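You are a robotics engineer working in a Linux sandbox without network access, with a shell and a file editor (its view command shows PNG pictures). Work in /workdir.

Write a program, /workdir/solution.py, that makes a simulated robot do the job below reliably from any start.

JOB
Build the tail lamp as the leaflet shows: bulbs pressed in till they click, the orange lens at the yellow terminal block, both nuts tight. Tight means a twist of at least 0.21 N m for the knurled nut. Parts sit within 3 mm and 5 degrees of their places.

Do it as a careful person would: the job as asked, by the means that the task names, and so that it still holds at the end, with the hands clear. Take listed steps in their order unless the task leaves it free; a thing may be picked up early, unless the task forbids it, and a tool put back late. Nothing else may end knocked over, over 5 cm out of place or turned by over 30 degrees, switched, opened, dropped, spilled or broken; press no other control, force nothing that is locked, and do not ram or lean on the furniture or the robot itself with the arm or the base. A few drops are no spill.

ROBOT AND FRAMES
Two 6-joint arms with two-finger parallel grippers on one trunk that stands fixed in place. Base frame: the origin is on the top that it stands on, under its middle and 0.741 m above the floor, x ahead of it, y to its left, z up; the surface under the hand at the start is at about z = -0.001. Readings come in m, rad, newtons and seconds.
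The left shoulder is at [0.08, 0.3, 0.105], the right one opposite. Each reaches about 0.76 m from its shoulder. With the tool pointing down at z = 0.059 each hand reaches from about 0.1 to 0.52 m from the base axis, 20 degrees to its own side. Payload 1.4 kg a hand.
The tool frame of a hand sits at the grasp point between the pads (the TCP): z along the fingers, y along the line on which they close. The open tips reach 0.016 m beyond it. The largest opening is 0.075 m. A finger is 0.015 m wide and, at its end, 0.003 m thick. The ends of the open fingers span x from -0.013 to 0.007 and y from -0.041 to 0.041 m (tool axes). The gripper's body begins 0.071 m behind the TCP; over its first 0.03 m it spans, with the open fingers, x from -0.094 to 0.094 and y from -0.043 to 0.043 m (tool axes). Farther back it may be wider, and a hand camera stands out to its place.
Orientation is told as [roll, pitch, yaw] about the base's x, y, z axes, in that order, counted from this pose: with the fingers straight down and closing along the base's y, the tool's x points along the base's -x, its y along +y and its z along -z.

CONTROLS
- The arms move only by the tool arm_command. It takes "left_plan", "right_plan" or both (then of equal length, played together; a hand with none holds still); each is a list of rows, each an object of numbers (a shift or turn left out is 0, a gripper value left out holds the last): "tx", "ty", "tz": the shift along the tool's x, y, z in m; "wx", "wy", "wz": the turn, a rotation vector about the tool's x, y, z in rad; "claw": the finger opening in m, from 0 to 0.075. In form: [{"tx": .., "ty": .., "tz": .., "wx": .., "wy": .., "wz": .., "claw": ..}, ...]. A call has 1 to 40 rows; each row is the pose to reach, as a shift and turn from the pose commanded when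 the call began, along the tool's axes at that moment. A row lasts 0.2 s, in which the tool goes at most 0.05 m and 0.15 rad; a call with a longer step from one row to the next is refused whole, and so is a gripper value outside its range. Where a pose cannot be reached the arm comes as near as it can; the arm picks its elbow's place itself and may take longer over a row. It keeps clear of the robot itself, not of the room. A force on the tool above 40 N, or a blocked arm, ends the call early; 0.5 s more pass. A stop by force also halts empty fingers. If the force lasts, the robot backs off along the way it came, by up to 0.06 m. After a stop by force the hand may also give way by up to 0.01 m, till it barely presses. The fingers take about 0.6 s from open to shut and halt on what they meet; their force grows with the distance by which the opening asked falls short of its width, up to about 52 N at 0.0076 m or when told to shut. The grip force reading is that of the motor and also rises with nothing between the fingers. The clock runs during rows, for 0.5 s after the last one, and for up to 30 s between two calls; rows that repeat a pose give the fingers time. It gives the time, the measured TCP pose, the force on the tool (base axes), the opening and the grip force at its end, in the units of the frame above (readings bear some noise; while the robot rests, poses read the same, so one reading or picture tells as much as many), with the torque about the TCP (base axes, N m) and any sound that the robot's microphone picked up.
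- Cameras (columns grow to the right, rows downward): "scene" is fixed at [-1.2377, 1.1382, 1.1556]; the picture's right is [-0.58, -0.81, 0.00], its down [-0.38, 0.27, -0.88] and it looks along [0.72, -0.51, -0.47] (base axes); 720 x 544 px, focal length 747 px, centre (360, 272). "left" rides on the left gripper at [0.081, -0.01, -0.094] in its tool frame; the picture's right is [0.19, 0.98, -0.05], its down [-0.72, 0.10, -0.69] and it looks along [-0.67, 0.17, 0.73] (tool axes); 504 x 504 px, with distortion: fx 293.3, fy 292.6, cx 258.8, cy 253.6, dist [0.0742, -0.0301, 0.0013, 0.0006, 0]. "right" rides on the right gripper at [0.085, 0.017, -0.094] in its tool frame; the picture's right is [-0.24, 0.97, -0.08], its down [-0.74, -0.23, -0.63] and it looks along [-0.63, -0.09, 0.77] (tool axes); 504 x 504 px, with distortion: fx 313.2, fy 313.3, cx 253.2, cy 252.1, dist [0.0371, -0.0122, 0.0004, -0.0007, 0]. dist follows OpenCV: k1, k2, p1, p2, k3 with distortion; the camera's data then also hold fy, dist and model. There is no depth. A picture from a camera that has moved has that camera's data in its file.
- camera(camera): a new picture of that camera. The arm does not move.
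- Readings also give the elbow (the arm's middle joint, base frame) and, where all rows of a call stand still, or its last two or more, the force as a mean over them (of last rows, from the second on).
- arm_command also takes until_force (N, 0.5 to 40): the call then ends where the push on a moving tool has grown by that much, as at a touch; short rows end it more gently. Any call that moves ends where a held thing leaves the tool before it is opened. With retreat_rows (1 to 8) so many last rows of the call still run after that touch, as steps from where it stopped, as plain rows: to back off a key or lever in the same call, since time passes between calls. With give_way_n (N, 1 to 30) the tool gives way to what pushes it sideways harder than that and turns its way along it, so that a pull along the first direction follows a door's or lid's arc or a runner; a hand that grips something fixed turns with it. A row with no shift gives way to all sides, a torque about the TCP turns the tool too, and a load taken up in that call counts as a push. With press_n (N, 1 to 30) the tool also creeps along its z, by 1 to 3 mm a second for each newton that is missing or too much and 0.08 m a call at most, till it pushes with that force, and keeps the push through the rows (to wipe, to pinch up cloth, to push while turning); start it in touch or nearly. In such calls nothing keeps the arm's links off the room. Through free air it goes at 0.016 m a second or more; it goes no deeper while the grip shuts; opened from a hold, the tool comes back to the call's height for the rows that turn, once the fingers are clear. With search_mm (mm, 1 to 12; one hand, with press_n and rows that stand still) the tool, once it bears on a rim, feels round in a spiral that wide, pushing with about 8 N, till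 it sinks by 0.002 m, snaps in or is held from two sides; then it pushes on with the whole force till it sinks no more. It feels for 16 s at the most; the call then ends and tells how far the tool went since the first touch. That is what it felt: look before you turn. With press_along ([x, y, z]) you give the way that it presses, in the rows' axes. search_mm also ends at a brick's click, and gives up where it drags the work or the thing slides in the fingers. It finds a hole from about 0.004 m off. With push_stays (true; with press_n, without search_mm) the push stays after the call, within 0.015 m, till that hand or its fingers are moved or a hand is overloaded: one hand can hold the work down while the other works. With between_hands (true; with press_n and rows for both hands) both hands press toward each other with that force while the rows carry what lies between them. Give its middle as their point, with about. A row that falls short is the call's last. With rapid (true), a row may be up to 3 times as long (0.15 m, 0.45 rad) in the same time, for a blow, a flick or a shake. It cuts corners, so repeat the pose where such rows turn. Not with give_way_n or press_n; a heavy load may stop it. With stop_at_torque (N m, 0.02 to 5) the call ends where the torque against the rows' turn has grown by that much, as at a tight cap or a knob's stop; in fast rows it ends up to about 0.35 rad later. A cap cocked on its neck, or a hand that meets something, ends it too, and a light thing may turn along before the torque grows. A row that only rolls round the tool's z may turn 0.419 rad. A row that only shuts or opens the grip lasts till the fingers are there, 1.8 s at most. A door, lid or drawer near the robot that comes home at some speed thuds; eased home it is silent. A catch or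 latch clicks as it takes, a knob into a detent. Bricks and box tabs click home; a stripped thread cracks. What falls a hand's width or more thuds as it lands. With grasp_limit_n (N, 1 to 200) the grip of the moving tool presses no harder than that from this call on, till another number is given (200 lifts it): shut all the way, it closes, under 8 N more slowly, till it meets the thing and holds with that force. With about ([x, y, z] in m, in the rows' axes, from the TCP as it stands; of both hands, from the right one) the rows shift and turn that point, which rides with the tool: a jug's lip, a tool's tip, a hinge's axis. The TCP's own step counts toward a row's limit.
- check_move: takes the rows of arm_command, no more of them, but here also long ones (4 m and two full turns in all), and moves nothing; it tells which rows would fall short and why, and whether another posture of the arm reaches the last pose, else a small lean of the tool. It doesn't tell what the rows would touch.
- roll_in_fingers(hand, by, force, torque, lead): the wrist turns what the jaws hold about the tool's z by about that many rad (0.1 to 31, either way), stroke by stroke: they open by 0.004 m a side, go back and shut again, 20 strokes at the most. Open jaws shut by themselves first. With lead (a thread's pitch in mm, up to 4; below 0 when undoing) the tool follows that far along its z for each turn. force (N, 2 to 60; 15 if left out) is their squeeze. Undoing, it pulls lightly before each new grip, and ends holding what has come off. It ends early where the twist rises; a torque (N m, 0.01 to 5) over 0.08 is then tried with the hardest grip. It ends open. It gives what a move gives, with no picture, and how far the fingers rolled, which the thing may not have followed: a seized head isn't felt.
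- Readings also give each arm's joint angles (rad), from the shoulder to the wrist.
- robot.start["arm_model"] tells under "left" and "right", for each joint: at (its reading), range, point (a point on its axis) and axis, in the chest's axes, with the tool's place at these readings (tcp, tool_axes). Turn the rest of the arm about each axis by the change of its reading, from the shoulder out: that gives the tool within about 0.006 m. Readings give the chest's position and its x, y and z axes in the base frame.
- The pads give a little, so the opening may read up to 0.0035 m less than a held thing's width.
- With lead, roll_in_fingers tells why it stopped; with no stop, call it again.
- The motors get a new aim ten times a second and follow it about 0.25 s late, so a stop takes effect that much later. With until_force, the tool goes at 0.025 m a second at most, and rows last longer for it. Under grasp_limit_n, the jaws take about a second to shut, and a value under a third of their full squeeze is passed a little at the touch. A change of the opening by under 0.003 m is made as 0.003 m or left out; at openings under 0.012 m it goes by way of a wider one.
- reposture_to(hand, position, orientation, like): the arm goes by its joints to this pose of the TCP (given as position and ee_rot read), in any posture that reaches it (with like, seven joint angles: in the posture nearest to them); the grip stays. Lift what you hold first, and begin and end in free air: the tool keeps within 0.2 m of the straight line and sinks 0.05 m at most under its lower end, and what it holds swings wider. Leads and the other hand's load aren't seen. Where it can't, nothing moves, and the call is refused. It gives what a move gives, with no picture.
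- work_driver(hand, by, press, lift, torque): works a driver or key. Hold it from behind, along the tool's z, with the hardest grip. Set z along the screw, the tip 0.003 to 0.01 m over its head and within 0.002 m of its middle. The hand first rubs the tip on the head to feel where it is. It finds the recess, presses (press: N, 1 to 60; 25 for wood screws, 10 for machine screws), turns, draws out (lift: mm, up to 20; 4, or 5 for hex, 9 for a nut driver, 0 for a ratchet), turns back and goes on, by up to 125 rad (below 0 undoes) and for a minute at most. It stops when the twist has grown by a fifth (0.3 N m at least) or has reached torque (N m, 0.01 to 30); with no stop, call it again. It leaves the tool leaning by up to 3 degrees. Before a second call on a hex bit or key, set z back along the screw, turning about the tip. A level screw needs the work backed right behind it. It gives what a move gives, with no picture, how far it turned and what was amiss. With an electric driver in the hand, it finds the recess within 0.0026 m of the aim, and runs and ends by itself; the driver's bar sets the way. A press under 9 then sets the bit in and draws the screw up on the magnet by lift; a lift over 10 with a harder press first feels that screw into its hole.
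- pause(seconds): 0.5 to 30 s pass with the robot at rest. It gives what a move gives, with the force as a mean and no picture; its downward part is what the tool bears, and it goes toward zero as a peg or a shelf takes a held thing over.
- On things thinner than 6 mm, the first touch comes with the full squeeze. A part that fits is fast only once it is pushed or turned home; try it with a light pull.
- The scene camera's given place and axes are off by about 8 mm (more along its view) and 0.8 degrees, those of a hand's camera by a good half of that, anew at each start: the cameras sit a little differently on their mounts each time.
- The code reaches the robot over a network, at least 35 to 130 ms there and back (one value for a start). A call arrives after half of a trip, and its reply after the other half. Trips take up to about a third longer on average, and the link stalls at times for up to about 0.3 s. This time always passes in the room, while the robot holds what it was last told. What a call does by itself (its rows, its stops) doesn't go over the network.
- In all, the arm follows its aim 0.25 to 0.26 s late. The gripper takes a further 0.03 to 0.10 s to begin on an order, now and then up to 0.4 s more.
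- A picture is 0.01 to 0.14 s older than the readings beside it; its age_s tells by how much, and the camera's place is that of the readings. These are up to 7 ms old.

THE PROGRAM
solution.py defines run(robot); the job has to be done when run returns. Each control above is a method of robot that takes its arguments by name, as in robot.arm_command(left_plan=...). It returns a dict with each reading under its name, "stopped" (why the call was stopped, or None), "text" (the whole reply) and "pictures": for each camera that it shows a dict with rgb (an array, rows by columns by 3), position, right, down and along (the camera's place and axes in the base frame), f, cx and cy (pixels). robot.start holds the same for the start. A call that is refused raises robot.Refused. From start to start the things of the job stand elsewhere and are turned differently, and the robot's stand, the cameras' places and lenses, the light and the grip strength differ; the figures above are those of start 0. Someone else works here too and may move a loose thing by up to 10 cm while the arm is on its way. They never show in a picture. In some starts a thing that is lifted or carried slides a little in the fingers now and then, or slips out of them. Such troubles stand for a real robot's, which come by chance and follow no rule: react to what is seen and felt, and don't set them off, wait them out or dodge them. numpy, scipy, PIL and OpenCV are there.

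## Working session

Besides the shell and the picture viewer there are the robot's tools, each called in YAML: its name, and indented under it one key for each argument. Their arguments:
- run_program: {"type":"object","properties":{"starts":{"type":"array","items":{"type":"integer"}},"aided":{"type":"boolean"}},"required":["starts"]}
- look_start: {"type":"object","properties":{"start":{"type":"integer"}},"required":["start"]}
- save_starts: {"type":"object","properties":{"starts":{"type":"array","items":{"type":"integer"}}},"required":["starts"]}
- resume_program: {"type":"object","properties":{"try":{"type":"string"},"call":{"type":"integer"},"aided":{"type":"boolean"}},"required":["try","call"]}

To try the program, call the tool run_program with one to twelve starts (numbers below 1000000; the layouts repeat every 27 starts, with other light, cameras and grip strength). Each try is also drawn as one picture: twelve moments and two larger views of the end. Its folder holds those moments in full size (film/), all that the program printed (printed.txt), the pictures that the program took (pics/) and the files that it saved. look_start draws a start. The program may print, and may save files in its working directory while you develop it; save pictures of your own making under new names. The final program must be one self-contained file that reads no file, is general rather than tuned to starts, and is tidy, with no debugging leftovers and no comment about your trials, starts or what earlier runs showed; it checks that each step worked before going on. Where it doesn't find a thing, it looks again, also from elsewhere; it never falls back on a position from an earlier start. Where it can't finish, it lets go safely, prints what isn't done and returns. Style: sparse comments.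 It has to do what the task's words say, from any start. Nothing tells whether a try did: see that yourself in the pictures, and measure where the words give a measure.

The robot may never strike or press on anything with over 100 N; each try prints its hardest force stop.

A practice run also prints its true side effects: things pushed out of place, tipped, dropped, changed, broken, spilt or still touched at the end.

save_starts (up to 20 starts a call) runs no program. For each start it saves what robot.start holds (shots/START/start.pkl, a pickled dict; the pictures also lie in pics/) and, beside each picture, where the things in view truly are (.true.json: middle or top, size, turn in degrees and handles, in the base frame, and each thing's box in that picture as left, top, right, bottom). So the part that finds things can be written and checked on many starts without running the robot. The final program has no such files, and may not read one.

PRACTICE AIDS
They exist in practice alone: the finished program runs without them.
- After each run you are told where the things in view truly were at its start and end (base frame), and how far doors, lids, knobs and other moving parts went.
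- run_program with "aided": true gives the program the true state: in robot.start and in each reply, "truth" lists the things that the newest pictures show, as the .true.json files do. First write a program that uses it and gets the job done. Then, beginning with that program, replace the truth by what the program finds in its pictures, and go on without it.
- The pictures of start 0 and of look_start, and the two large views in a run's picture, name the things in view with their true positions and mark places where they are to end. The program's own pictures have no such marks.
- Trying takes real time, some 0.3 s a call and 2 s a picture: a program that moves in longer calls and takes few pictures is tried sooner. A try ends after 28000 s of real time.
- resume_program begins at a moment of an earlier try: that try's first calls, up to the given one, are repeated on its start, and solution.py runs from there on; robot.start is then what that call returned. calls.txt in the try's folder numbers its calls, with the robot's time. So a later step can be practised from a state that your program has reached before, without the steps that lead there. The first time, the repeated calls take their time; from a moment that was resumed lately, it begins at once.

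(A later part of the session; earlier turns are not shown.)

```bash
cd /workdir && cat src/f_survey.py
```

```text
# ---------------------------------------------------------------- finding the parts

def patches(z):
    return grid((-95, -84, -28, 28, 84, 95), (-19, 19), (z,))


MARKS = {**{f'{tint} lens': [(tint, ring(11, 27))] for tint in ('orange', 'red', 'white')},
         'nut': [('brass', ring(8, 16.3))], 'bulb': [('white', ring(8.5, 34))],
         'reflector': [], 'gasket': [('cork', patches(6.2))], 'bezel': [('black', patches(5))]}
LENSES = ('orange lens', 'red lens', 'white lens')
SMALL_PARTS = {**dict.fromkeys(LENSES, 1), 'bulb': 3, 'nut': 2}


def credit(thing, views, scene):
    """From 0 to 1, how well outline and colours bear the thing out."""
    P, good = agreement(thing, views, scene)
    share, count = good.sum() / (len(good) + 4), len(good)
    if thing.kind in PLATES:
        x, y, _ = thing.local(P).T
        features = [good[(np.digitize(x, (-90, -28, 28, 90)) == i) & (np.abs(y) < 27)] for i in range(5)]
        shares = [feature.mean() for feature in features if len(feature) > 7]
        share = (share + min(shares)) / 2 + 0.05 if len(shares) > 2 else 0
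    for tint, P in MARKS[thing.name]:
        shares, counts = tint_share(tint, thing.at(P), views, scene + [thing])
        share *= min(1, (shares @ counts + 1) / (counts.sum() + 1) / 0.6)
    return share * min(1, count / 25)


class Survey:
    def __init__(self, cell):
        self.cell = cell

    def run(self, views):
        cell = self.cell
        self.find_block(views)
        self.find_leaflet([view for view in views if view.arm is cell.right])
        cell.add('holders', cell.board.T)
        self.find_plates(PLATES, cell.board.at([505, 10, 10]))
        cell.park(cell.right)
        views = [view for view in views if view.arm is cell.left]
        views += [self.glance(cell.left, cell.board.at([x, y, 10]))
                  for x, y in ((130, 80), (-30, 110), (-160, 110), (-190, -40))]
        for name, count in SMALL_PARTS.items():
            self.search(name, self.places(cell.board.at([0, 30, 0]), (0.2, 0.28)), views, count)
        cell.floor = cell.board.T[2, 3] + 0.04

    def find_plates(self, names, middle):
        cell, missing = self.cell, list(names)
        for azimuth, x, y in ((3.1, 0, 0), (-1.5, 0.04, 0), (1.5, -0.04, 0), (0, 0.08, 0.05), (3.1, 0, -0.08),
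                              (-1.5, 0, 0.1), (3.1, 0.12, 0), (1.5, -0.08, 0)):
            view = self.glance(cell.right, middle + [x, y, 0], bearing(azimuth, 0.3), 0.3, 0.12)
            missing = [name for name in missing if not self.search(name, self.places(middle, (0.18, 0.12)), [view])]
            if not missing:
                break

    def glance(self, arm, point, toward=Z, distance=0.23, size=0.06):
        cell = self.cell
        view = cell.look(arm, point + ring(size, 0, 6), toward, distance, loose=0.45)
        cell.anchor([view])
        return view

    def find_block(self, views):
        """Turns the housing's frame so that the terminal block is at its negative end."""
        housing, spots = self.cell.housing, BLOCK + grid((-10, 0, 10), (-4, 2), (0,))
        here, there = (tint_share('brass', housing.at(spots * [s, s, 1]), views, [housing])[0].mean() for s in (1, -1))
        if abs(here - there) < 0.2:
            raise Setback('the yellow terminal block was not found')
        if there > here:
            housing.T = housing.T @ pose(R=about(Z, np.pi))
        self.cell.add('block', housing.T).ride(housing)

    def find_leaflet(self, views):
        cell, guesses = self.cell, []
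        leaflet, others = Thing('leaflet', np.eye(4), MM), [cell.housing]
        places = cell.board.at(grid(np.arange(0, 400, 4), np.arange(135, 300, 4), (2 - BOARD,)))
        for yaw in np.radians(np.arange(-6, 7, 2)):
            leaflet.T = pose(R=about(Z, yaw) @ cell.board.T[:3, :3] @ about(X, LEAFLET_LEAN))
            scores = sweep(leaflet, places, views, others, 2.5, tile=0.2)
            guesses += [(scores[i], shifted(leaflet.T, places[i])) for i in peaks(places, scores, 0.03, 2)]
        if best_fit(leaflet, best_of(guesses, 4), views, others, spread(0.004, 0.002, 0.01, 0.02)) > 0.35:
            cell.leaflet.T = leaflet.T

    def places(self, middle, half, step=0.003):
        P = middle + grid(*(np.arange(-h, h, step) for h in half), (0,))
        P[:, 2] = self.cell.ground(P)
        return P

    def proposals(self, name, places, views):
        cell, kind = self.cell, name.split()[-1]
        probe = Thing('glass' if kind == 'bulb' else kind, np.eye(4), cell.k)
        tint, mark = ('white', 0 * Z) if kind == 'bulb' else (MARKS[name][0][0], MARKS[name][0][1][0] * cell.k)
        if kind == 'bulb':
            places = np.vstack([places + z * cell.k * Z for z in (GLASS_R, 18, GLASS)])
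        for other in cell.things:
            places = places[other.distance(places + probe.pivot) > 0.003]
        shares, counts = tint_share(tint, places + mark, views, cell.things)
        places = places[shares >= 0.5]
        if not len(places):
            return []
        scores = sweep(probe, places, views, cell.things, 2.5)
        return [pose(places[i]) for i in peaks(places, scores, 0.014, 12 if kind == 'bulb' else 6) if scores[i] > 0.08]

    def plate_proposals(self, name, places, views):
        cell, guesses = self.cell, []
        probe = Thing(name, np.eye(4), cell.k)
        places = np.unique(np.round(places / 0.006), axis=0) * [0.006, 0.006, 0] + cell.board.at(10 * Z) * Z
        for yaw in np.radians(np.arange(-24, 25, 3)):
            probe.T = pose(R=about(Z, yaw) @ cell.board.T[:3, :3])
            scores = sweep(probe, places, views, [], 4, tile=0.15)
            guesses += [(scores[i], shifted(probe.T, places[i])) for i in peaks(places, scores, 0.02, 6)]
        scores, poses = map(np.array, zip(*guesses))
        return poses[peaks(put(poses, np.outer([-0.1, 0.1], X)).reshape(-1, 6), scores, 0.03, 5)]

    def examine(self, thing, views):
        """Fits a proposed thing to the views, in whichever way it lies."""
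        scene, T = self.cell.things, thing.T
        if thing.kind in PLATES:
            track(thing, views, scene, spread(0.003, 0.004, 0.04, 0.025), draws=600, count=2)
        elif thing.kind == 'bulb':
            glass = Thing('glass', T, thing.k)
            if best_fit(glass, [T], views, scene, spread(0.003, 0.004, 0, 0)) < 0.35:
                return 0
            thing.T = shifted(glass.T, -GLASS * thing.k * Z)
            axes = unit(np.vstack([Z] + [ring(1, z, 20) for z in (0.7, 0.18, -0.18)]))
            axes = axes[glass.T[2, 3] - GLASS * thing.k * axes[:, 2] > self.cell.table - 0.004]
            starts = [thing.T] + orient_bulb(thing, axes, views, scene)
            best_fit(thing, starts, views, scene, spread(0.003, 0.004, 0.12, 0.12))
        elif 0.25 < best_fit(thing, [T], views, scene, spread(0.003, 0.004, 0.04, 0)) < 0.72:
            guesses, upright = [], thing.T
            places = T[:3, 3] + grid(*[np.arange(-12, 13, 1.5)] * 2, np.arange(-6, 7, 2)) * MM
            for R in turn(ring(0.24, 0)):
                thing.T = pose(R=R)
                scores = sweep(thing, places, views, [], 1.5, tile=1)
                guesses.append((scores.max(), pose(places[scores.argmax()], R)))
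            best_fit(thing, [upright] + best_of(guesses, 2), views, scene, spread(0.003, 0.004, 0.1, 0))
        return credit(thing, views, scene) * len(views) / (len(views) + 0.3)

    def search(self, name, places, views, wanted=1):
        """Adds up to so many things of that name that the views show at the places."""
        cell, found, taken = self.cell, [], []
        for T in (self.plate_proposals if name in PLATES else self.proposals)(name, places, views):
            thing = Thing(name.split()[-1], T, cell.k, name)
            near = sorted((v for v in views if v.sees(T[:3, 3])), key=lambda v: norm(v.eye - T[:3, 3]))[:6]
            if near:
                found.append((self.examine(thing, near), thing))
        for merit, thing in sorted(found, key=lambda entry: -entry[0]):
            if len(taken) < wanted and merit > 0.55 and all(t.distance(thing.pivot) > 0.006 for t in taken):
                taken.append(thing)
                cell.racks.setdefault(name, thing.T)
        cell.things += taken
        return taken

    def hunt(self, name):
        """Looks for a missing part, first where it was seen last, then all over the table."""
        cell = self.cell
        last = cell.last_seen.get(name, cell.board.T)[:3, 3]
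        spots = cell.board.at(grid((-280, -120, 40, 200, 360, 520), (-70, 90), (0,)))
        for spot in [np.r_[last[:2], spots[0, 2]], *sorted(spots, key=lambda spot: norm(spot - last))]:
            arm = cell.left if spot[1] > -0.03 else cell.right
            cell.park(cell.other(arm))
            azimuth = np.arctan2(*(arm.base - spot)[1::-1]) + RNG.uniform(-0.5, 0.5)
            views = [self.glance(arm, spot, bearing(azimuth + side, 0.4), 0.25) for side in (-1, 1)]
            found = self.search(name, self.places(spot, (0.16, 0.16)), views)
            if found:
                return found
        raise Setback(f'the {name} was not found')
```

```bash
cd /workdir && cat src/e_cell.py | sed -n 1,260p
```

```text
# ---------------------------------------------------------------- the two arms among the things

def bearing(azimuth, tilt):
    return np.array([np.cos(azimuth) * np.sin(tilt), np.sin(azimuth) * np.sin(tilt), np.cos(tilt)])


class Cell:
    """Where things are, and how to move and look without touching them."""
    BLIND_FLOOR = 0.09

    def __init__(self, robot):
        self.robot = robot
        self.left, self.right = self.arms = Arm(robot, 'left'), Arm(robot, 'right')
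        self.k = MM
        self.things = []
        self.housing = self.board = self.leaflet = None
        self.floor = self.BLIND_FLOOR
        self.racks, self.last_seen = {}, {}

    def other(self, arm):
        return self.right if arm is self.left else self.left

    @property
    def table(self):
        return self.board.at(-BOARD * Z)[2]

    def ground(self, P):
        """The height of the board or table under each of the points."""
        on_board = (np.abs(self.board.local(P)[..., :2]) < SHAPES['board'][1].half).all(-1)
        return np.where(on_board, self.board.T[2, 3], self.table)

    def add(self, kind, T, name=None):
        self.things.append(Thing(kind, T, self.k, name))
        return self.things[-1]

    def loaded_balls(self, arm, q, gap):
        centres, radii = arm.balls(q, gap)
        if arm.held is None:
            return centres, radii
        load = LOAD_BALLS[arm.held.kind] * self.k
        return np.concatenate([centres, put(arm.tool_at(q) @ arm.grip, load[:, :3])], -2), np.r_[radii, load[:, 3]]

    def clearance(self, arm, q, gap, ignore=(), floor=None, loaded=True):
        """The least room round the arm for each of the postures q; room round the robot itself counts less."""
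        centres, radii = self.loaded_balls(arm, q, gap) if loaded else arm.balls(q, gap)
        room = (centres[..., 2] - radii)[:, radii < 0.04].min(1) - (self.floor if floor is None else floor)
        for thing in self.things:
            if thing is not arm.held and thing not in ignore:
                near = norm(centres - thing.pivot, axis=-1) < thing.reach + 0.07
                gaps = np.full(near.shape, 0.07)
                gaps[near] = thing.distance(centres[near])
                room = np.minimum(room, (gaps - radii).min(1))
        upper = put(arm.links(q)[1], arm.points[1:3])
        hand = radii < 0.04
        own = to_segment(centres[:, hand], upper[:, :1], upper[:, 1:]) - 0.046
        foot = to_segment(centres[:, hand], arm.base, arm.base + 0.1 * Z) - 0.065
        mast = to_segment(centres, 0 * Z, Z) - 0.065
        room = np.min([room, (np.minimum(own, foot) - radii[hand]).min(1), (mast - radii).min(1)], 0)
        other = self.other(arm)
        theirs, their_radii = other.balls(other.q, other.gap)
        pick = lambda r: (r > 0.005) | (np.arange(len(r)) % 3 == 0)
        mine, its = pick(radii), pick(their_radii)
        apart = norm(centres[:, mine, None] - theirs[its], axis=-1) - radii[mine, None] - their_radii[its]
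        return np.minimum(room, apart.min((1, 2)) - 0.02)

    def route(self, arm, goal, gap):
        """A clear way in joint space, over raised waypoints if need be."""
        floor = min(self.floor, arm.tool[2, 3] - 0.03, arm.tool_at(goal)[2, 3] - 0.03)
        ends = self.clearance(arm, np.array([arm.q, goal]), gap, floor=floor)

        def raised(q, by):
            return arm.feasible(arm.joints_for(shifted(arm.tool_at(q), by * Z)), 0.03)

        def detours():
            yield []
            for up, down in ((0.02, 0), (0, 0.02), (0.04, 0), (0, 0.04), (0.04, 0.02), (0.05, 0.05), (0.08, 0.08),
                             (0.13, 0.13)):
                yield [raised(arm.q, up), raised(goal, down)]
            for _ in range(60):
                middle = (arm.q + goal) / 2 + RNG.normal(size=6) * 0.35
                yield [raised(arm.q, RNG.uniform(0, 0.06)), raised(middle, 0.05), raised(goal, RNG.uniform(0, 0.06))]

        best, refusals = (-0.008, None), 0
        for via in detours():
            stops = [arm.q] + via + [goal]
            way = np.vstack([np.linspace(a, b, int(np.abs(b - a).max() / 0.04) + 2) for a, b in zip(stops, stops[1:])])
            gone = np.r_[0, np.cumsum(np.abs(np.diff(way, axis=0)).max(1))]
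            wanted = np.minimum(0.014, np.minimum(ends[0] + 0.05 * gone, ends[1] + 0.05 * (gone[-1] - gone)) - 0.002)
            spare = (self.clearance(arm, way, gap, floor=floor) - wanted).min()
            if spare > best[0]:
                if self.allowed(arm, way):
                    best = (spare, way)
                else:
                    refusals += 1
            if best[0] >= 0 or refusals > 3:
                break
        return best[1]

    def allowed(self, arm, way):
        rows = arm.rows(way[np.linspace(0, len(way) - 1, min(len(way), 16)).astype(int)][1:])
        try:
            return 'fall short' not in self.robot.check_move(**{arm.side + '_plan': rows})['text']
        except self.robot.Refused:
            return False

    def travel(self, arm, goals, gap=None):
        """Goes to the first of the postures that a clear way leads to, and returns its index."""
        arm.trim = np.eye(4)
        for index, goal in enumerate(np.reshape(goals, (-1, 6))[:6]):
            way = self.route(arm, goal, max(arm.gap, gap or 0))
            if way is not None:
                arm.bias = arm.burden(goal)
                if not arm.follow(way, 0.12 if arm.held else 0.17, claw=gap):
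                    raise Setback(f'the {arm.side} arm was stopped on its way')
                return index
        raise Setback(f'the {arm.side} arm has no clear way')

    def park(self, arm):
        side = np.sign(arm.base[1])
        headings = side * np.array([0.9, 0.6, 1.2]) if arm is self.left else np.array([0.2, 0, -0.3])
        R = about(Z, headings)
        goals = arm.joints_for(pose(arm.base + R @ [0.25, 0, 0.13], R @ FINGERS_DOWN))
        if np.abs(goals - arm.q).max(1).min() > 0.1:
            self.travel(arm, goals)

    def blank_view(self, arm, picture):
        view = View(picture)
        view.arm, view.q, view.gap = arm, arm.q + arm.play, arm.gap
        view.T = arm.tool @ arm.mount
        for hull in hand_hulls(arm.gap):
            view.blank(put(arm.tool, hull), arm.mask_margin)
        return view

    def photo(self, arm):
        picture = self.robot.camera(camera=arm.side)['pictures'][arm.side]
        view, other = self.blank_view(arm, picture), self.other(arm)
        for hull in hand_hulls(other.gap):
            view.blank(put(other.tool, hull), 4)
        for centre, r in zip(*other.balls(other.q, other.gap)):
            if r > 0.011:
                view.blank(centre + r * circle(0 * Z, 1)[1] @ swing(Z, centre - view.eye).T, 1)
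        return view

    def vantages(self, arm, points, toward, distance, loose=0.3, ignore=()):
        """Postures from which the camera sees the points from about that side and distance, the best first."""
        points = np.reshape(points, (-1, 3))
        target, n = points.mean(0), 5000
        sides = unit(unit(toward) + RNG.normal(size=(n, 3)) * RNG.uniform(0.05, 0.8, (n, 1)))
        stretch, off = RNG.normal(size=n) * 0.2, RNG.normal(size=(n, 3)) * [0.2, 0.15, 0]
        rays = unit([0, -0.36, 1] + off)
        cameras = pose(target + sides * distance * np.exp(stretch)[:, None],
                       turn(sides * RNG.uniform(-np.pi, np.pi, (n, 1))) @ swing(rays, -sides))
        q = arm.joints_for(cameras @ inv(arm.mount))
        cost = (between(sides, toward) / loose) ** 2 + (stretch / 0.2) ** 2 + (norm(off, axis=1) / 0.3) ** 2
        cost += 0.3 * ((q - arm.q) ** 2).sum(1)
        keep = np.flatnonzero(arm.leeway(q) > 0.08)
        frame = self.blank_view(arm, self.robot.start['pictures'][arm.side])
        roomy = cv2.erode(frame.free, np.ones((21, 21), np.uint8))
        cost[keep] += 12 * (1 - roomy[frame.cells(frame.lens(put(inv(cameras[keep]), points)))].mean(1))
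        keep, chosen = keep[np.argsort(cost[keep])], []
        for first in range(0, len(keep), 60):
            batch = keep[first:first + 60]
            chosen += list(batch[self.clearance(arm, q[batch], arm.gap) > 0.014])
            if len(chosen) > 25:
                break
        blockers = [thing for thing in self.things if thing not in ignore]
        for i in chosen[:60]:
            frame.T = cameras[i]
            cost[i] += 8 * (1 - unhidden(frame, points, blockers).mean())
        return q[sorted(chosen[:60], key=lambda i: cost[i])]

    def look(self, arm, points, toward=Z, distance=0.2, **options):
        self.travel(arm, self.vantages(arm, points, toward, distance, **options))
        return self.photo(arm)

    def camera_doubt(self, view, joints=np.eye(6) * 0.002 ** 2):
        J = view.arm.jacobian(view.q, view.eye)
        return J @ joints @ J.T + spread(0.3 * MM, 0.3 * MM, 0.001, 0.001)

    @property
    def lamp(self):
        return [thing for thing in self.things if self.housing in (thing, thing.carrier)]

    def anchor(self, views, loose={}):
        """Fits the cameras, the lamp and the loose things, which are given with their doubts, to the pictures."""
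        doubts = {view: self.camera_doubt(view) for view in views}
        for part in self.lamp:
            if part.seat is not None:
                part.relative, doubts[part] = part.seat, spread(0.3 * MM, 0.1 * MM, 0.001, 0.002)
        doubts.update({self.housing: spread(0.0004, 0, 0, 0.003), **loose})
        fit(list(dict.fromkeys([self.board, *self.lamp, *loose])), views, self.things, doubts, (4, 3, 2, 1.5))

    def register(self, view, landmarks, doubt):
        """Finds the camera's pose from the landmarks in its picture; returns their support and its covariance."""
        start, results = view.T, []
        for M in [np.eye(4)] + likely_motions(landmarks, [view], landmarks, doubt, view.eye):
            view.T = inv(M) @ start
            left = fit(landmarks, [view], self.things, {view: 4 * doubt})[view]
            shares, counts = np.array([support(thing, [view], self.things) for thing in landmarks]).T
            results.append(((shares - 0.25) @ counts, shares @ counts / (counts.sum() + 10), view.T, left))
        _, share, view.T, left = max(results, key=lambda result: result[0])
        return share, left


class Calibration:
    """Finds the housing and its board and, from views of them, the errors of the joints and camera mounts."""
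    OFFSETS = [0.003, 0.012, 0.012, 0.04, 0.035, 0.045]
    STAND = [0.01, 0.005, 0.003, 0.006, 0.018, 0.015]
    MOUNT = np.diag([0.003, 0.003, 0.006, 0.007, 0.007, 0.007]) ** 2

    def __init__(self, cell):
        self.cell, self.views, self.sightings = cell, [], []
        self.mounts = {}
        for arm in cell.arms:
            R = np.kron(np.eye(2), arm.mount[:3, :3])
            self.mounts[arm] = (arm.mount, R @ self.MOUNT @ R.T)
        self.x = np.zeros(41)

    def run(self):
        cell = self.cell
        self.find_housing()
        for arm in cell.arms:
            home = np.arctan2(*(arm.base - cell.housing.pivot)[1::-1])
            cell.park(cell.other(arm))
            for azimuth, tilt, distance, x, y in self.tour(arm):
                spots = cell.housing.pivot + [x, y, 0] + np.outer([-0.09, 0, 0.09], cell.housing.T[:3, 0])
                self.sight(cell.look(arm, spots, bearing(home + azimuth, tilt), distance))
            arm.mask_margin = 2
            if cell.board is None:
                self.find_board()
            self.refine()
        for arm in cell.arms:
            if sum(view.arm is arm for view, *_ in self.sightings) < 5:
                raise Setback(f'the {arm.side} arm could not be calibrated')

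    def tour(self, arm):
        if arm is self.cell.left:
            return [(0, 0.4, 0.25, 0, 0), (1.3, 0.5, 0.25, 0, 0), (-1.3, 0.4, 0.27, 0, 0.03), (0.5, 0.8, 0.2, 0.04, 0),
                    (0.6, 0.4, 0.3, 0.08, 0.14), (-1.5, 0.8, 0.2, 0, 0), (1.8, 0.8, 0.22, 0, 0.05),
                    (0, 0, 0.18, 0, -0.03), (2.0, 0.4, 0.27, 0.06, 0.15), (-0.7, 0.5, 0.28, 0.05, 0.12)]
        return [(0, 0.5, 0.27, 0, 0), (0.8, 0.7, 0.26, 0, 0), (-0.8, 0.7, 0.26, 0.02, 0), (0, 1.0, 0.3, 0.03, 0),
                (0, 0.3, 0.2, 0, -0.06), (0.6, 1.0, 0.22, 0, -0.03), (-0.7, 1.0, 0.22, 0.02, -0.03),
                (0.1, 0.75, 0.36, 0.04, -0.03), (-1.4, 0.4, 0.24, 0.03, -0.05), (1.4, 0.4, 0.24, 0.03, -0.05)]

    def find_housing(self):
        cell = self.cell
        housing = Thing('housing', np.eye(4), MM)
        for x, y in ((0.26, 0.17), (0.3, 0.3), (0.28, 0.05), (0.38, 0.17), (0.25, 0.42), (0.2, 0.15)):
            view = cell.look(cell.left, grid((x - 0.05, x + 0.05), (y - 0.15, y, y + 0.15), (0.02,)), Z, 0.3)
            places = grid(x + np.arange(-0.12, 0.12, 0.005), y + np.arange(-0.14, 0.14, 0.005), (0.003,))
            guesses = []
            for yaw in np.radians(np.arange(-130, -49, 4)):
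                housing.T = pose(R=about(Z, yaw))
                scores = sweep(housing, places, [view], [], 4, tile=0.3)
                guesses += [(scores[i], pose(places[i], about(Z, yaw))) for i in peaks(places, scores, 0.025, 3)]
            doubt, starts = spread(0.008, 0.018, 0.04, 0.03), []
            for housing.T in best_of(guesses, 8):
                starts += [M @ housing.T for M in likely_motions([housing], [view], [], doubt, housing.pivot, count=2)]
            if best_fit(housing, starts, [view], [], doubt) > 0.6 and support(housing, [view], [])[1] > 120:
                cell.housing = housing
```

```bash
cd /workdir && cat src/c_arm.py
```

```text
# ---------------------------------------------------------------- one arm

class Arm:
    """Kinematics and motion. Joint angles are as the motors read them; poses are the calibrated ones."""
    JOINTS = [0, 1, 3, 4, 5, 6]
    SQUARE = np.array([0, 0, 1, 1, 1, 0]) * np.pi / 2
    ELBOW_NEARLY_STRAIGHT = 0.42
    STIFFNESS = np.array([80, 80, 80, 10, 10, 10])  # N m per rad
    DRAG = np.array([4.5, 3.5, 2.8, 5.5, 7, 6.5]) * 1e-3  # rad
    DRAG_UNDER_WEIGHT = np.array([0, 1.06, 1.1, 2.1, 8.3, 0]) * 1e-3  # rad per N m
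    SCATTER = 0.002
    SAG = np.array([0, 0.7, 1.5, 4.1, 5.5, 0]) * 1e-3  # rad per N m that the motors don't see
    PLAY_UNDER_WEIGHT = np.array([0, 4.5, 0, 1.9, 2.6, 0]) * 1e-3
    PLAY = np.array([2.8, 0.7, 0.2, 0.4, 0.9, 1.0]) * 1e-3

    def __init__(self, robot, side):
        self.robot, self.side = robot, side
        start = robot.start
        model = start['arm_model'][side]
        self.limits = np.array(model['range'])[self.JOINTS]
        self.limits[2, 0] = self.ELBOW_NEARLY_STRAIGHT
        self.measure_links(model, np.array(start['chest position']))
        self.read(start)
        self.aim, self.play, self.bias = self.q.copy(), np.zeros(6), np.zeros(6)
        self.mount = inv(self.reading) @ View(start['pictures'][side]).T
        self.stand, self.offset, self.trim = np.eye(4), np.zeros(6), np.eye(4)
        self.mask_margin = 14
        self.held = self.grip = None
        self.clicked, self.unsure = False, 0.0

    def measure_links(self, model, chest):
        T, points, axes = np.eye(4), [], []
        for j, angle in zip(self.JOINTS, self.SQUARE):
            point, axis = model['point'][j] + chest, unit(np.array(model['axis'][j]))
            points.append(put(T, point))
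            axes.append(T[:3, :3] @ axis)
            T = T @ twist(np.r_[0, 0, 0, axis * (angle - model['at'][j])], point)
        self.points, self.axes = np.array(points), np.round(axes)
        self.home = pose(put(T, model['tcp'] + chest), FINGERS_DOWN)
        self.points[4] = self.points[5] = [points[5][0], points[5][1], points[4][2]]
        self.base = self.points[0] * [1, 1, 0]

    def links(self, q):
        T, frames = np.eye(4), []
        for j in range(6):
            R = about(self.axes[j], q[..., j] - self.SQUARE[j])
            T = T @ pose(self.points[j] - R @ self.points[j], R)
            frames.append(T)
        return frames

    def forward(self, q):
        return self.links(q)[5] @ self.home

    def jacobian(self, q, point):
        frames = self.links(q)
        axes = np.array([T[:3, :3] @ a for T, a in zip(frames, self.axes)])
        points = np.array([put(T, p) for T, p in zip(frames, self.points)])
        return np.vstack([np.cross(axes, point - points).T, axes.T])

    def inverse(self, T):
        M = T @ inv(self.home)
        shoulder, elbow, wrist, hub = (complex(p[0], -p[2]) for p in self.points[1:5] - self.base)
        w = put(M, self.points[4]) - self.base
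        heading = np.arctan2(w[..., 1], w[..., 0])
        R = about(Z, -heading) @ M[..., :3, :3]
        pitch = np.arctan2(R[..., 0, 2], R[..., 2, 2])
        goal = np.hypot(w[..., 0], w[..., 1]) - 1j * w[..., 2] - (hub - wrist) * np.exp(1j * pitch) - shoulder
        upper, fore = elbow - shoulder, wrist - elbow
        cosine = (abs(goal) ** 2 - abs(upper) ** 2 - abs(fore) ** 2) / (2 * abs(upper * fore))
        bend = np.arccos(np.clip(cosine, -1, 1)) - np.angle(fore / upper)
        lean = np.angle(goal / (upper + fore * np.exp(1j * bend)))
        angles = [heading, lean, bend, pitch - lean - bend, -np.arcsin(np.clip(R[..., 1, 2], -1, 1)),
                  np.arctan2(R[..., 1, 0], R[..., 1, 1])]
        return np.stack(angles, -1) * self.axes.sum(1) + self.SQUARE

    def weight(self, q):
        frames = self.links(q)
        P = [put(T, p) for T, p in zip(frames, self.points)]
        masses = [(0, P[0]), (1.3, (P[1] + P[2]) / 2), (1.0, (P[2] + P[3]) / 2), (0.45, (P[3] + P[4]) / 2),
                  (0.4, P[5]), (0.8, put(frames[5] @ self.home, [-0.04, 0, -0.1]))]
        moments = [np.cross(sum(m * (at - P[j]) for m, at in masses[j:]), -9.81 * Z) for j in range(6)]
        return np.stack([(T[..., :3, :3] @ a * M).sum(-1) for T, a, M in zip(frames, self.axes, moments)], -1)

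    def friction(self, q):
        """How far each joint trails its aim."""
        return self.DRAG + self.DRAG_UNDER_WEIGHT * np.abs(self.weight(q))

    def burden(self, q):
        """How far the joints' aims have to lead to bear what is held."""
        if self.held is None:
            return np.zeros(6)
        J = self.jacobian(q + self.offset, (self.tool_at(q) @ self.grip)[:3, 3])
        return J[2] * WEIGHT.get(self.held.kind, 0) / self.STIFFNESS

    def sag(self, q):
        torque = self.weight(q)
        return self.SAG * torque + self.PLAY_UNDER_WEIGHT * np.tanh(torque / 0.1)

    def tool_at(self, q):
        return self.trim @ self.stand @ self.forward(q + self.offset + self.sag(q))

    def joints_for(self, T):
        q = self.inverse(inv(self.trim @ self.stand) @ T) - self.offset
        return q - self.sag(q)

    @property
    def tool(self):
        return self.tool_at(self.q + self.play)

    def leeway(self, q):
        """The least room that a joint has to its end."""
        return np.minimum(q - self.limits[:, 0], self.limits[:, 1] - q).min(-1)

    def feasible(self, q, margin=0.02):
        return np.clip(q, self.limits[:, 0] + margin, self.limits[:, 1] - margin)

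    def balls(self, q, gap):
        """Centres and radii of balls that stand for the hand and the arm; the camera's comes first."""
        frames = [self.trim @ self.stand @ T for T in self.links(q + self.offset + self.sag(q))]
        hand = np.vstack([[*put(self.mount, -0.013 * Z), 0.019], hand_balls(gap)])
        shoulder, elbow, wrist, hub = self.points[1:5]
        steps = np.linspace(0, 1, 6)[:, None]
        arm = [put(frames[1], shoulder + steps * (elbow - shoulder)),
               put(frames[2], wrist + steps * (elbow - wrist) * X), put(frames[3], [hub + 0.06 * X, wrist + 0.04 * X])]
        centres = np.concatenate([put(frames[5] @ self.home, hand[:, :3])] + arm, -2)
        return centres, np.r_[hand[:, 3], np.full(14, 0.042)]

    def read(self, reply):
        value = lambda name: np.array(reply[f'{self.side}_{name}'], float)
        self.reading = pose(value('position'), Rotation.from_euler('xyz', value('ee_rot')).as_matrix() @ FINGERS_DOWN)
        self.q = self.inverse(self.reading)
        self.gap, self.force, self.moment = float(value('finger_gap')), value('contact_force'), value('moment')

    def note(self, reply):
        self.read(reply)
        self.clicked |= any(sound in str(reply.get('heard')) for sound in ('snap', 'click'))
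        if self.held:
            self.held.T = self.tool @ self.grip
        return reply

    def rows(self, aims):
        relative = inv(self.forward(self.aim)) @ self.forward(np.array(aims))
        turns = turn_of(relative)
        for before, v in zip(turns, turns[1:]):
            if norm(v - before) > np.pi:
                v -= 2 * np.pi * unit(v)
        keys = ('tx', 'ty', 'tz', 'wx', 'wy', 'wz')
        return [dict(zip(keys, row)) for row in np.c_[relative[:, :3, 3], turns].round(7).tolist()]

    def command(self, rows, **options):
        return self.note(self.robot.arm_command(**{self.side + '_plan': rows}, **options))

    def send(self, aims, claw=None, **options):
        """Runs the joint aims as rows, and tells whether all of them were carried out."""
        for first in range(0, len(aims), 40):
            part = aims[first:first + 40]
            rows = [row if claw is None else dict(row, claw=float(claw)) for row in self.rows(part)]
            reply = self.command(rows, **options)
            if reply['stopped'] or 'out of reach' in reply['text']:
                self.aim, self.unsure = self.q.copy(), 0.8
                return False
            self.aim = np.array(part[-1])
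            self.play = -self.PLAY * np.tanh((self.aim - self.q) / 0.003)
        return True

    def paced(self, way, speed):
        """Joint waypoints spaced out into rows that start and end gently."""
        way = np.vstack([self.q, way])
        dense = np.vstack([np.linspace(a, b, 8, endpoint=False) for a, b in zip(way, way[1:])] + [way[-1]])
        T = self.forward(dense)
        effort = np.maximum(norm(np.diff(T[:, :3, 3], axis=0), axis=1) / (0.2 * speed),
                            norm(turn_of(inv(T[:-1]) @ T[1:]), axis=1) / 0.1)
        effort = np.r_[0, np.cumsum(effort + 1e-9)]
        count = int(effort[-1]) + 3
        pace = np.minimum(np.minimum(np.arange(count), np.arange(count)[::-1]) + 1, 3)
        marks = np.cumsum(pace) / pace.sum() * effort[-1]
        return np.array([np.interp(marks, effort, dense[:, j]) for j in range(6)]).T

    def follow(self, way, speed=0.15, **options):
        return self.trace(self.paced(way, speed), **options)

    def trace(self, path, claw=None, free=True, **options):
        """Moves through postures, one a row, each joint's aim leading by what its friction takes."""
        lead, aims = np.zeros(6), []
        for before, q, band in zip(np.vstack([self.q, path]), path, self.friction(path)):
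            lead = np.clip(lead + 2 * (q - before), -band, band)
            aims.append(q + lead + self.bias)
        slack = int(np.abs(self.aim - aims[0]).max() / 0.04)
        done = self.send(list(np.linspace(self.aim, aims[0], slack + 2)[1:-1]) + aims, claw, **options)
        if done and free:
            off = self.q + self.bias - self.aim
            off = np.where(np.abs(lead) >= band, self.q - path[-1], off - np.clip(off, -band, band))
            self.aim += self.unsure * off  # a stop leaves the commanded pose only roughly known
            self.bias -= 0.35 * (1 - self.unsure) * off
            self.unsure /= 1 + self.unsure
        return done

    def glide(self, T, speed=0.06, **options):
        way = self.joints_for(line(self.tool, T))
        if self.leeway(way[-1]) < 0:
            raise Setback('a pose is out of reach')
        return self.follow(way, speed, **options)

    def rise(self, by):
        self.follow(self.feasible(self.joints_for(line(self.tool, shifted(self.tool, by * Z)))), 0.04)

    def press(self, force, point, torque=0 * Z, steps=3):
        """Bears on what the hand touches at the point, with a force and torque that grow to the given ones."""
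        lead = self.jacobian(self.q + self.offset, point).T @ np.r_[force, torque] / self.STIFFNESS
        lead += np.clip(lead, -self.friction(self.q), self.friction(self.q))
        return self.send(np.linspace(self.aim, self.q + self.bias + lead, steps + 1)[1:])

    def relax(self):
        self.send(np.linspace(self.aim, self.q + self.bias, int(np.abs(self.aim - self.q).max() / 0.02) + 2)[1:])

    def miss(self, T, points, tolerance):
        """How far points that ride with the tool are from where T has them, in tolerances, and its Jacobian.

        The tolerances are: sideways, in height, and in angle.
        """
        across, height, angle = tolerance
        now = put(self.tool, points)
        jacobians = [self.jacobian(self.q + self.offset, p) for p in now]
        W = np.diag(1 / np.array([across, across, height] * len(now) + [angle] * 3))
        return (W @ np.r_[(put(T, points) - now).ravel(), turn_of(T @ inv(self.tool))],
                W @ np.vstack([J[:3] for J in jacobians] + [jacobians[0][3:]]))

    def error(self, T, points, tolerance):
        return norm(self.miss(T, points, tolerance)[0].reshape(-1, 3), axis=1).max()

    def settle(self, T, points, tolerance, tries=12, free=True):
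        """Nudges as few joints as will do, till the points are within the tolerance."""
        extra = np.zeros(6)
        for _ in range(tries):
            if self.error(T, points, tolerance) < 1:
                return True
            miss, J = self.miss(T, points, tolerance)
            options = []
            for use in itertools.islice(itertools.product((0, 1), repeat=6), 1, None):
                A = J * use
                step = np.linalg.solve(A.T @ A + 200 * np.eye(6), A.T @ miss)
                options.append((-((A @ step - miss) ** 2).sum() - 0.4 * ((A * self.SCATTER) ** 2).sum(), step))
            step, before = best_of(options, 1)[0], self.q
            way = np.sign(step)
            lead = way * (self.friction(before) - 0.5 * self.SCATTER) + np.where(extra * way > 0, extra, 0)
            self.send([before + self.bias + step + lead])
            moved = self.q - before
            stuck = (way != 0) & (moved * way < 0.0008)
            extra = np.clip(np.where(stuck, extra + 0.0015 * way, 0), -0.006, 0.006)
            if free:
                self.bias -= np.where(stuck | (way == 0), 0, 0.2 * (moved - step))
        return self.error(T, points, tolerance) < 1

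    def fingers(self, gap, force=200):
        self.command([dict(claw=float(np.clip(gap, 0, 0.075)))] * 2, grasp_limit_n=force)
```

```bash
cd /workdir && cat src/a_geom.py src/b_shapes.py
```

```text
"""Builds the tail lamp: reflector, bulbs, gasket, lenses, bezel, nuts.

The arms first calibrate themselves against the housing. From then on every part is located by
fitting its outline to the hand cameras' pictures: where it lies, in the hand, and in its seat.
"""
import itertools

import cv2
import numpy as np
from numpy.linalg import inv, norm
from scipy.linalg import block_diag
from scipy.optimize import least_squares
from scipy.spatial.transform import Rotation

cv2.setNumThreads(1)
RNG = np.random.default_rng(0)
MM = 0.001
X, Y, Z = np.eye(3)
FINGERS_DOWN = np.diag([-1.0, 1.0, -1.0])


class Setback(Exception):
    """A step went wrong in a way that another attempt may mend."""


class Lost(Setback):
    """A part is not where, or not as, it was thought to be."""

    def __init__(self, thing, how):
        super().__init__(f'the {thing.name} {how}')
        self.thing = thing


# ---------------------------------------------------------------- geometry

def turn(v):
    return Rotation.from_rotvec(v).as_matrix()


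def about(axis, angle):
    return turn(np.multiply.outer(angle, axis))


def turn_of(R):
    return Rotation.from_matrix(R[..., :3, :3]).as_rotvec()


def unit(v):
    return v / (norm(v, axis=-1, keepdims=True) + 1e-12)


def between(a, b):
    return np.arccos(np.clip((unit(a) * unit(b)).sum(-1), -1, 1))


def swing(a, b):
    """The shortest turn that takes direction a to direction b."""
    return turn(unit(np.cross(a, b + 1e-7 * (X + Y))) * np.asarray(between(a, b))[..., None])


def pose(p=np.zeros(3), R=np.eye(3)):
    p = np.asarray(p, float)
    T = np.zeros(np.broadcast_shapes(p.shape[:-1], R.shape[:-2]) + (4, 4))
    T[..., :3, :3], T[..., :3, 3], T[..., 3, 3] = R, p, 1
    return T


def put(T, P):
    P = np.asarray(P, float)
    if P.ndim == 1:
        return T[..., :3, :3] @ P + T[..., :3, 3]
    return P @ np.swapaxes(T[..., :3, :3], -1, -2) + T[..., None, :3, 3]


def twist(x, pivot):
    """The motion that shifts the pivot by x[:3] and turns about it by x[3:]."""
    R = turn(x[..., 3:])
    return pose(pivot + x[..., :3] - R @ pivot, R)


def twist_of(T, pivot):
    return np.concatenate([put(T, pivot) - pivot, turn_of(T)], -1)


def shifted(T, d):
    return pose(d) @ T


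def line(A, B, step=0.01):
    """Poses on the straight way from A to B, without A."""
    x = twist_of(B @ inv(A), A[:3, 3])
    n = int(max(norm(x[:3]), 0.2 * norm(x[3:])) / step) + 1
    return twist(np.outer(np.arange(1, n + 1) / n, x), A[:3, 3]) @ A


def grid(*axes):
    return np.stack(np.meshgrid(*axes, indexing='ij'), -1).reshape(-1, len(axes))


def ring(r, z, n=8):
    a = np.arange(n) * 2 * np.pi / n
    return np.c_[r * np.cos(a), r * np.sin(a), np.full(n, z)]


def to_segment(P, a, b):
    u = np.clip(((P - a) * (b - a)).sum(-1) / ((b - a) ** 2).sum(-1), 0, 1)
    return norm(P - a - u[..., None] * (b - a), axis=-1)


# ---------------------------------------------------------------- shapes, in mm at nominal size

def circle(centre, r):
    a = np.linspace(0, 2 * np.pi, int(10 + 1.1 * r), endpoint=False)
    N = np.c_[np.cos(a), np.sin(a), 0 * a]
    return np.asarray(centre) + r * N, N


def along_rim(N):
    return N[:, [1, 0, 2]] * [-1, 1, 0]


def stroke(a, b, n):
    a, b = np.array(a, float), np.array(b, float)
    return a + np.outer((np.arange(n) + 0.5) / n, b - a), np.tile(unit(b - a), (n, 1))


def joined(pieces):
    return tuple(np.concatenate(column) for column in zip(*pieces))


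def span(start, step, low, high):
    step = np.where(np.abs(step) < 1e-9, 1e-9, step)
    a, b = (low - start) / step, (high - start) / step
    return np.minimum(a, b), np.maximum(a, b)


def chord(start, step, r):
    a, b = (step ** 2).sum(-1) + 1e-12, step @ start
    root = np.sqrt(np.maximum(b * b - a * (start @ start - r * r), 0))
    return (-b - root) / a, (-b + root) / a


def overlap(*spans):
    """Where rays from the eye (0) to their points (1) are inside all of the spans."""
    low, high = np.max([s[0] for s in spans], 0), np.min([s[1] for s in spans], 0)
    return np.maximum(low, 0), np.minimum(high, 1)


def outside(a, b):
    return np.hypot(np.maximum(a, 0), np.maximum(b, 0)) + np.minimum(np.maximum(a, b), 0)


class Drum:
    def __init__(self, r, z0, z1, x=0.0, rims=(0, 1), bore=0.0):
        self.r, self.z, self.c, self.rims, self.bore = r, (z0, z1), np.array([x, 0.0]), rims, bore

    def edges(self, eye):
        d = eye[:2] - self.c
        half = np.arccos(min(1, self.r / (norm(d) + 1e-9)))
        pieces = []
        for a in np.arctan2(d[1], d[0]) + np.array([-half, half]):
            x, y = self.c + self.r * np.array([np.cos(a), np.sin(a)])
            count = int((self.z[1] - self.z[0]) * norm(d) / norm(eye - [*self.c, self.z[0]]) / 2) if half else 0
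            pieces.append(stroke((x, y, self.z[0]), (x, y, self.z[1]), count))
        for end in self.rims:
            for r in filter(None, (self.r, self.bore)):
                P, N = circle([*self.c, self.z[end]], r)
                pieces.append((P, along_rim(N)))
        return joined(pieces)

    def hides(self, eye, P):
        d = P - eye
        low, high = overlap(chord(eye[:2] - self.c, d[:, :2], self.r - 0.2),
                            span(eye[2], d[:, 2], self.z[0] + 0.2, self.z[1] - 0.2))
        return low < high

    def distance(self, P):
        return outside(norm(P[..., :2] - self.c, axis=-1) - self.r,
                       np.maximum(self.z[0] - P[..., 2], P[..., 2] - self.z[1]))


class Ball:
    """A sphere or the cap of one above a floor; with some fullness its outline is that of a barrel."""

    def __init__(self, r, z, floor=-np.inf, fullness=0.0):
        self.r, self.c, self.floor, self.fullness = r, z * Z, floor, fullness

    def edges(self, eye):
        e = eye - self.c
        k = min(self.r / norm(e), 0.99)
        R, N = swing(Z, e), circle(0 * Z, 2 * self.r)[1]
        n = (N * np.sqrt(1 - k * k) + k * Z) @ R.T
        parts = np.c_[norm(n[:, :2], axis=1), np.abs(n[:, 2])] + 1e-9
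        power = 2 - self.fullness
        gain = (parts / norm(parts, power, axis=1, keepdims=True)) ** (power - 1) / parts
        P = self.c + self.r * n * gain[:, [0, 0, 1]]
        keep = P[:, 2] > self.floor
        return P[keep], (along_rim(N) @ R.T)[keep]

    def hides(self, eye, P):
        d = P - eye
        low, high = overlap(chord(eye - self.c, d, self.r - 0.2), span(eye[2], d[:, 2], self.floor + 0.2, 1e9))
        return low < high

    def distance(self, P):
        return np.maximum(norm(P - self.c, axis=-1) - self.r, self.floor - P[..., 2])


class Slab:
    """A flat block with rounded corners and holes along its middle line. Lips are holes that show no wall."""

    def __init__(self, a, b, z0, z1, corner=0.5, at=(0, 0), holes=(), lips=(), rims=(0, 1), step=7.0):
        self.half, self.z, self.corner, self.c = np.array([a, b]), (z0, z1), corner, np.array(at, float)
        self.holes, self.lips, self.rims = holes, lips, rims
        pieces = []
        for sign in (1, -1):
            for p, q in (((a - corner, b, 0), (corner - a, b, 0)), ((a, corner - b, 0), (a, b - corner, 0))):
                length = norm(np.subtract(p, q))
                P, T = stroke(sign * np.array(p), sign * np.array(q), int(length / step + min(length / 8, 4)) + 1)
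                pieces.append((P, -along_rim(T)))
        if corner > 4:
            N = circle(0 * Z, 2)[1] @ about(Z, np.pi / 12)
            pieces.append((np.sign(N) * [a - corner, b - corner, 0] + corner * N, N))
        for x, r in (*holes, *lips):
            P, N = circle(x * X, r)
            pieces.append((P, -N))
        P, self.N = joined(pieces)
        self.wall = (z1 - z0) * (np.arange(len(P), 0, -1) > sum(len(circle(Z, r)[0]) for _, r in lips))
        self.P = P + [*at, 0]

    def edges(self, eye):
        ray = eye - self.P - self.z[1] * Z
        wall_px = 290 * self.wall * (ray * self.N).sum(1) / (ray ** 2).sum(1)
        pieces = [(self.P[:0], self.N[:0])]
        for end in self.rims:
            facing = (eye[2] > self.z[end]) == bool(end)
            keep = (wall_px > 1.8) | (facing & (wall_px < 0.9))
            pieces.append((self.P[keep] + self.z[end] * Z, along_rim(self.N[keep])))
        return joined(pieces)

    def hides(self, eye, P):
        d = P - eye
        inner = self.half - 0.3 * self.corner - 0.2
        low, high = overlap(*(span(eye[i] - self.c[i], d[:, i], -inner[i], inner[i]) for i in (0, 1)),
                            span(eye[2], d[:, 2], self.z[0] + 0.1, self.z[1] - 0.1))
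        hidden = low < high
        ends = eye[:2] - self.c + np.stack([low, high])[..., None] * d[:, :2]
        for x, r in self.holes:
            hidden &= (norm(ends - [x, 0], axis=-1) > r + 0.2).any(0)
        for x, r in self.lips:
            hidden &= norm(ends[0] - [x, 0], axis=-1) > r + 0.2
        return hidden

    def distance(self, P):
        q = np.abs(P[..., :2] - self.c) - self.half + self.corner
        return outside(outside(q[..., 0], q[..., 1]) - self.corner,
                       np.maximum(self.z[0] - P[..., 2], P[..., 2] - self.z[1]))


SOCKETS, STUDS = (-56.0, 0.0, 56.0), (-112.0, 112.0)
DECK, STUD_TOP, BOARD = 25.0, 55.0, 8.0
GLASS, GLASS_R = 25.7, 11.0
LEAFLET_LEAN = np.radians(60)
BLOCK = np.array([-82.5, -38.0, 20.0])
STUD_HOLES = [(x, 3.25) for x in STUDS]
SHAPES = {
    'housing': [Slab(131, 30, 0, DECK, 8.4, holes=[(x, 7.45) for x in SOCKETS], rims=(1,))]
               + [Drum(2.85, DECK, STUD_TOP - 1.5, x, rims=()) for x in STUDS],
    'block': [Slab(16.5, 8, 3, BLOCK[2], at=BLOCK[:2], rims=()), Slab(13, 3, 9, 12, at=(BLOCK[0], -49), rims=())],
    'board': [Slab(204.3, 124.3, 0, 0.3, rims=(1,), step=9), Slab(210, 130, -BOARD, 0, rims=())],
    'holders': [Slab(13.5, 13.5, 0, 9, at=(-110, y), rims=()) for y in (-55, 0, 55)],
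    'leaflet': [Slab(a, b, -3, 0, at=(0, y), rims=(1,), step=20)
                for a, b, y in ((210, 151, 151), (67.5, 132, 142), (204, 44, 142))],
    'reflector': [Slab(128, 28, 0, 4, 8.5, holes=STUD_HOLES + [(x, 9) for x in SOCKETS])],
    'gasket': [Slab(128, 28, 0, 6, 8.5, holes=STUD_HOLES + [(x, 21) for x in SOCKETS])],
    'bezel': [Slab(128, 28, 0, 5, 8.5, holes=STUD_HOLES, lips=[(x, r) for x in SOCKETS for r in (21.7, 24.2)])],
    'lens': [Drum(20.3, 0, 6.5, rims=(0,)), Drum(24.5, 6.5, 9), Drum(20.5, 9, 22), Ball(38, -10, 22)],
    'bulb': [Drum(7, 0, 16, rims=(0,)), Ball(GLASS_R, GLASS, fullness=0.2)],
    'glass': [Ball(GLASS_R, 0)],
    'nut': [Drum(8, 0, 5.5, rims=(0,)), Drum(13, 5.5, 16, bore=2.8)],
}
MIDDLE_AND_REACH = {'housing': (20, 140), 'block': (20, 115), 'board': (0, 250), 'holders': (0, 145),
                    'leaflet': (0, 380), 'reflector': (2, 132), 'gasket': (3, 132), 'bezel': (2, 132),
                    'lens': (14, 27), 'bulb': (GLASS, 27), 'glass': (0, 12), 'nut': (10, 16)}
PLATES = ('reflector', 'gasket', 'bezel')
LOAD_BALLS = {'lens': np.array([(x, y, 12, 14) for x in (-9, 9) for y in (-9, 9)]), 'nut': np.array([(0, 0, 8, 15)]),
              'bulb': np.array([(0, 0, GLASS, GLASS_R), (0, 0, 6, 9)]),
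              **dict.fromkeys(PLATES, np.array([(x, y, 3, 7 + abs(x) / 20) for x in range(-120, 121, 20)
                                                for y in (-22, 0, 22)]))}
WEIGHT = {'reflector': 1.6, 'bezel': 0.7, 'gasket': 0.2}  # N


class Thing:
    def __init__(self, kind, T, k, name=None):
        self.kind, self.k, self.name, self.shape = kind, k, name or kind, SHAPES[kind]
        self.carrier, self.relative, self.seat = None, T, None

    @property
    def T(self):
        return self.carrier.T @ self.relative if self.carrier else self.relative

    @T.setter
    def T(self, T):
        self.relative = inv(self.carrier.T) @ T if self.carrier else T

    def ride(self, carrier):
        """From now on the thing moves with the carrier, or by itself if that is None."""
        self.carrier, self.T = carrier, self.T
        return self

    def at(self, P):
        return put(self.T, np.asarray(P) * self.k)

    def local(self, P):
        return (P - self.T[:3, 3]) @ self.T[:3, :3] / self.k

    @property
    def pivot(self):
        return self.at(MIDDLE_AND_REACH[self.kind][0] * Z)

    @property
    def reach(self):
        return MIDDLE_AND_REACH[self.kind][1] * self.k

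    @property
    def axis(self):
        return self.T[:3, 2]

    def hides(self, eye, P):
        eye, P = self.local(eye), self.local(P)
        return np.any([part.hides(eye, P) for part in self.shape], 0)

    def edges(self, eye):
        P, tangent = joined([part.edges(self.local(eye)) for part in self.shape])
        P = self.at(P)
        seen = ~self.hides(eye, P)
        return P[seen], tangent[seen] @ self.T[:3, :3].T

    def distance(self, P):
        P = self.local(P)
        return self.k * np.min([part.distance(P) for part in self.shape], 0)


# The hand, in mm in the tool's frame; a finger's y counts outward from its pad.
TIP = 0.016
FINGER_SECTIONS = [(16.5, -5, 3), (-6, -23, 6.5), (-30, -50, 17), (-44, -76, 24), (-51, -93, 29), (-63, -93, 29)]
FINGER_BALLS = np.array(
    [(x, 1.5, 14.5, 1.6) for x in (5.5, 1.5, -3)] + [(x, 2, 9, 2.2) for x in (5, -1, -7)]
    + [(x, 2.5, 2, 2.7) for x in (4.5, -4, -12.5)] + [(x, 3, -7, 3.5) for x in (4, -8, -20)]
    + [(x, 5.5, -19, 6) for x in (2, -13, -28)] + [(x, 9, -35, 10) for x in (-2, -23, -44)]
    + [(x, y, -56, 8) for x in (0, -30, -60, -86) for y in (6, 21)])
BODY_BALLS = np.array([(x, y, -75, 13) for x in (-4, -40, -76) for y in (-31, 0, 31)]
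                      + [(-44, 0, z, 33) for z in (-105, -135, -170)] + [(10, 0, -121, 12), (45, 0, -116, 14)])


def hand_balls(gap):
    fingers = [(FINGER_BALLS * MM + [0, gap / 2, 0, 0]) * [1, side, 1, 1] for side in (1, -1)]
    return np.vstack(fingers + [BODY_BALLS * MM])


def hand_hulls(gap):
    rings = [grid((7.3, x), (0, y), (z,)) * MM + gap / 2 * Y for z, x, y in FINGER_SECTIONS]
    hulls = [np.vstack(pair) * [1, side, 1] for pair in zip(rings, rings[1:]) for side in (1, -1)]
    return hulls + [grid((11, -90), (-48, 48), (-60, -87)) * MM]
```

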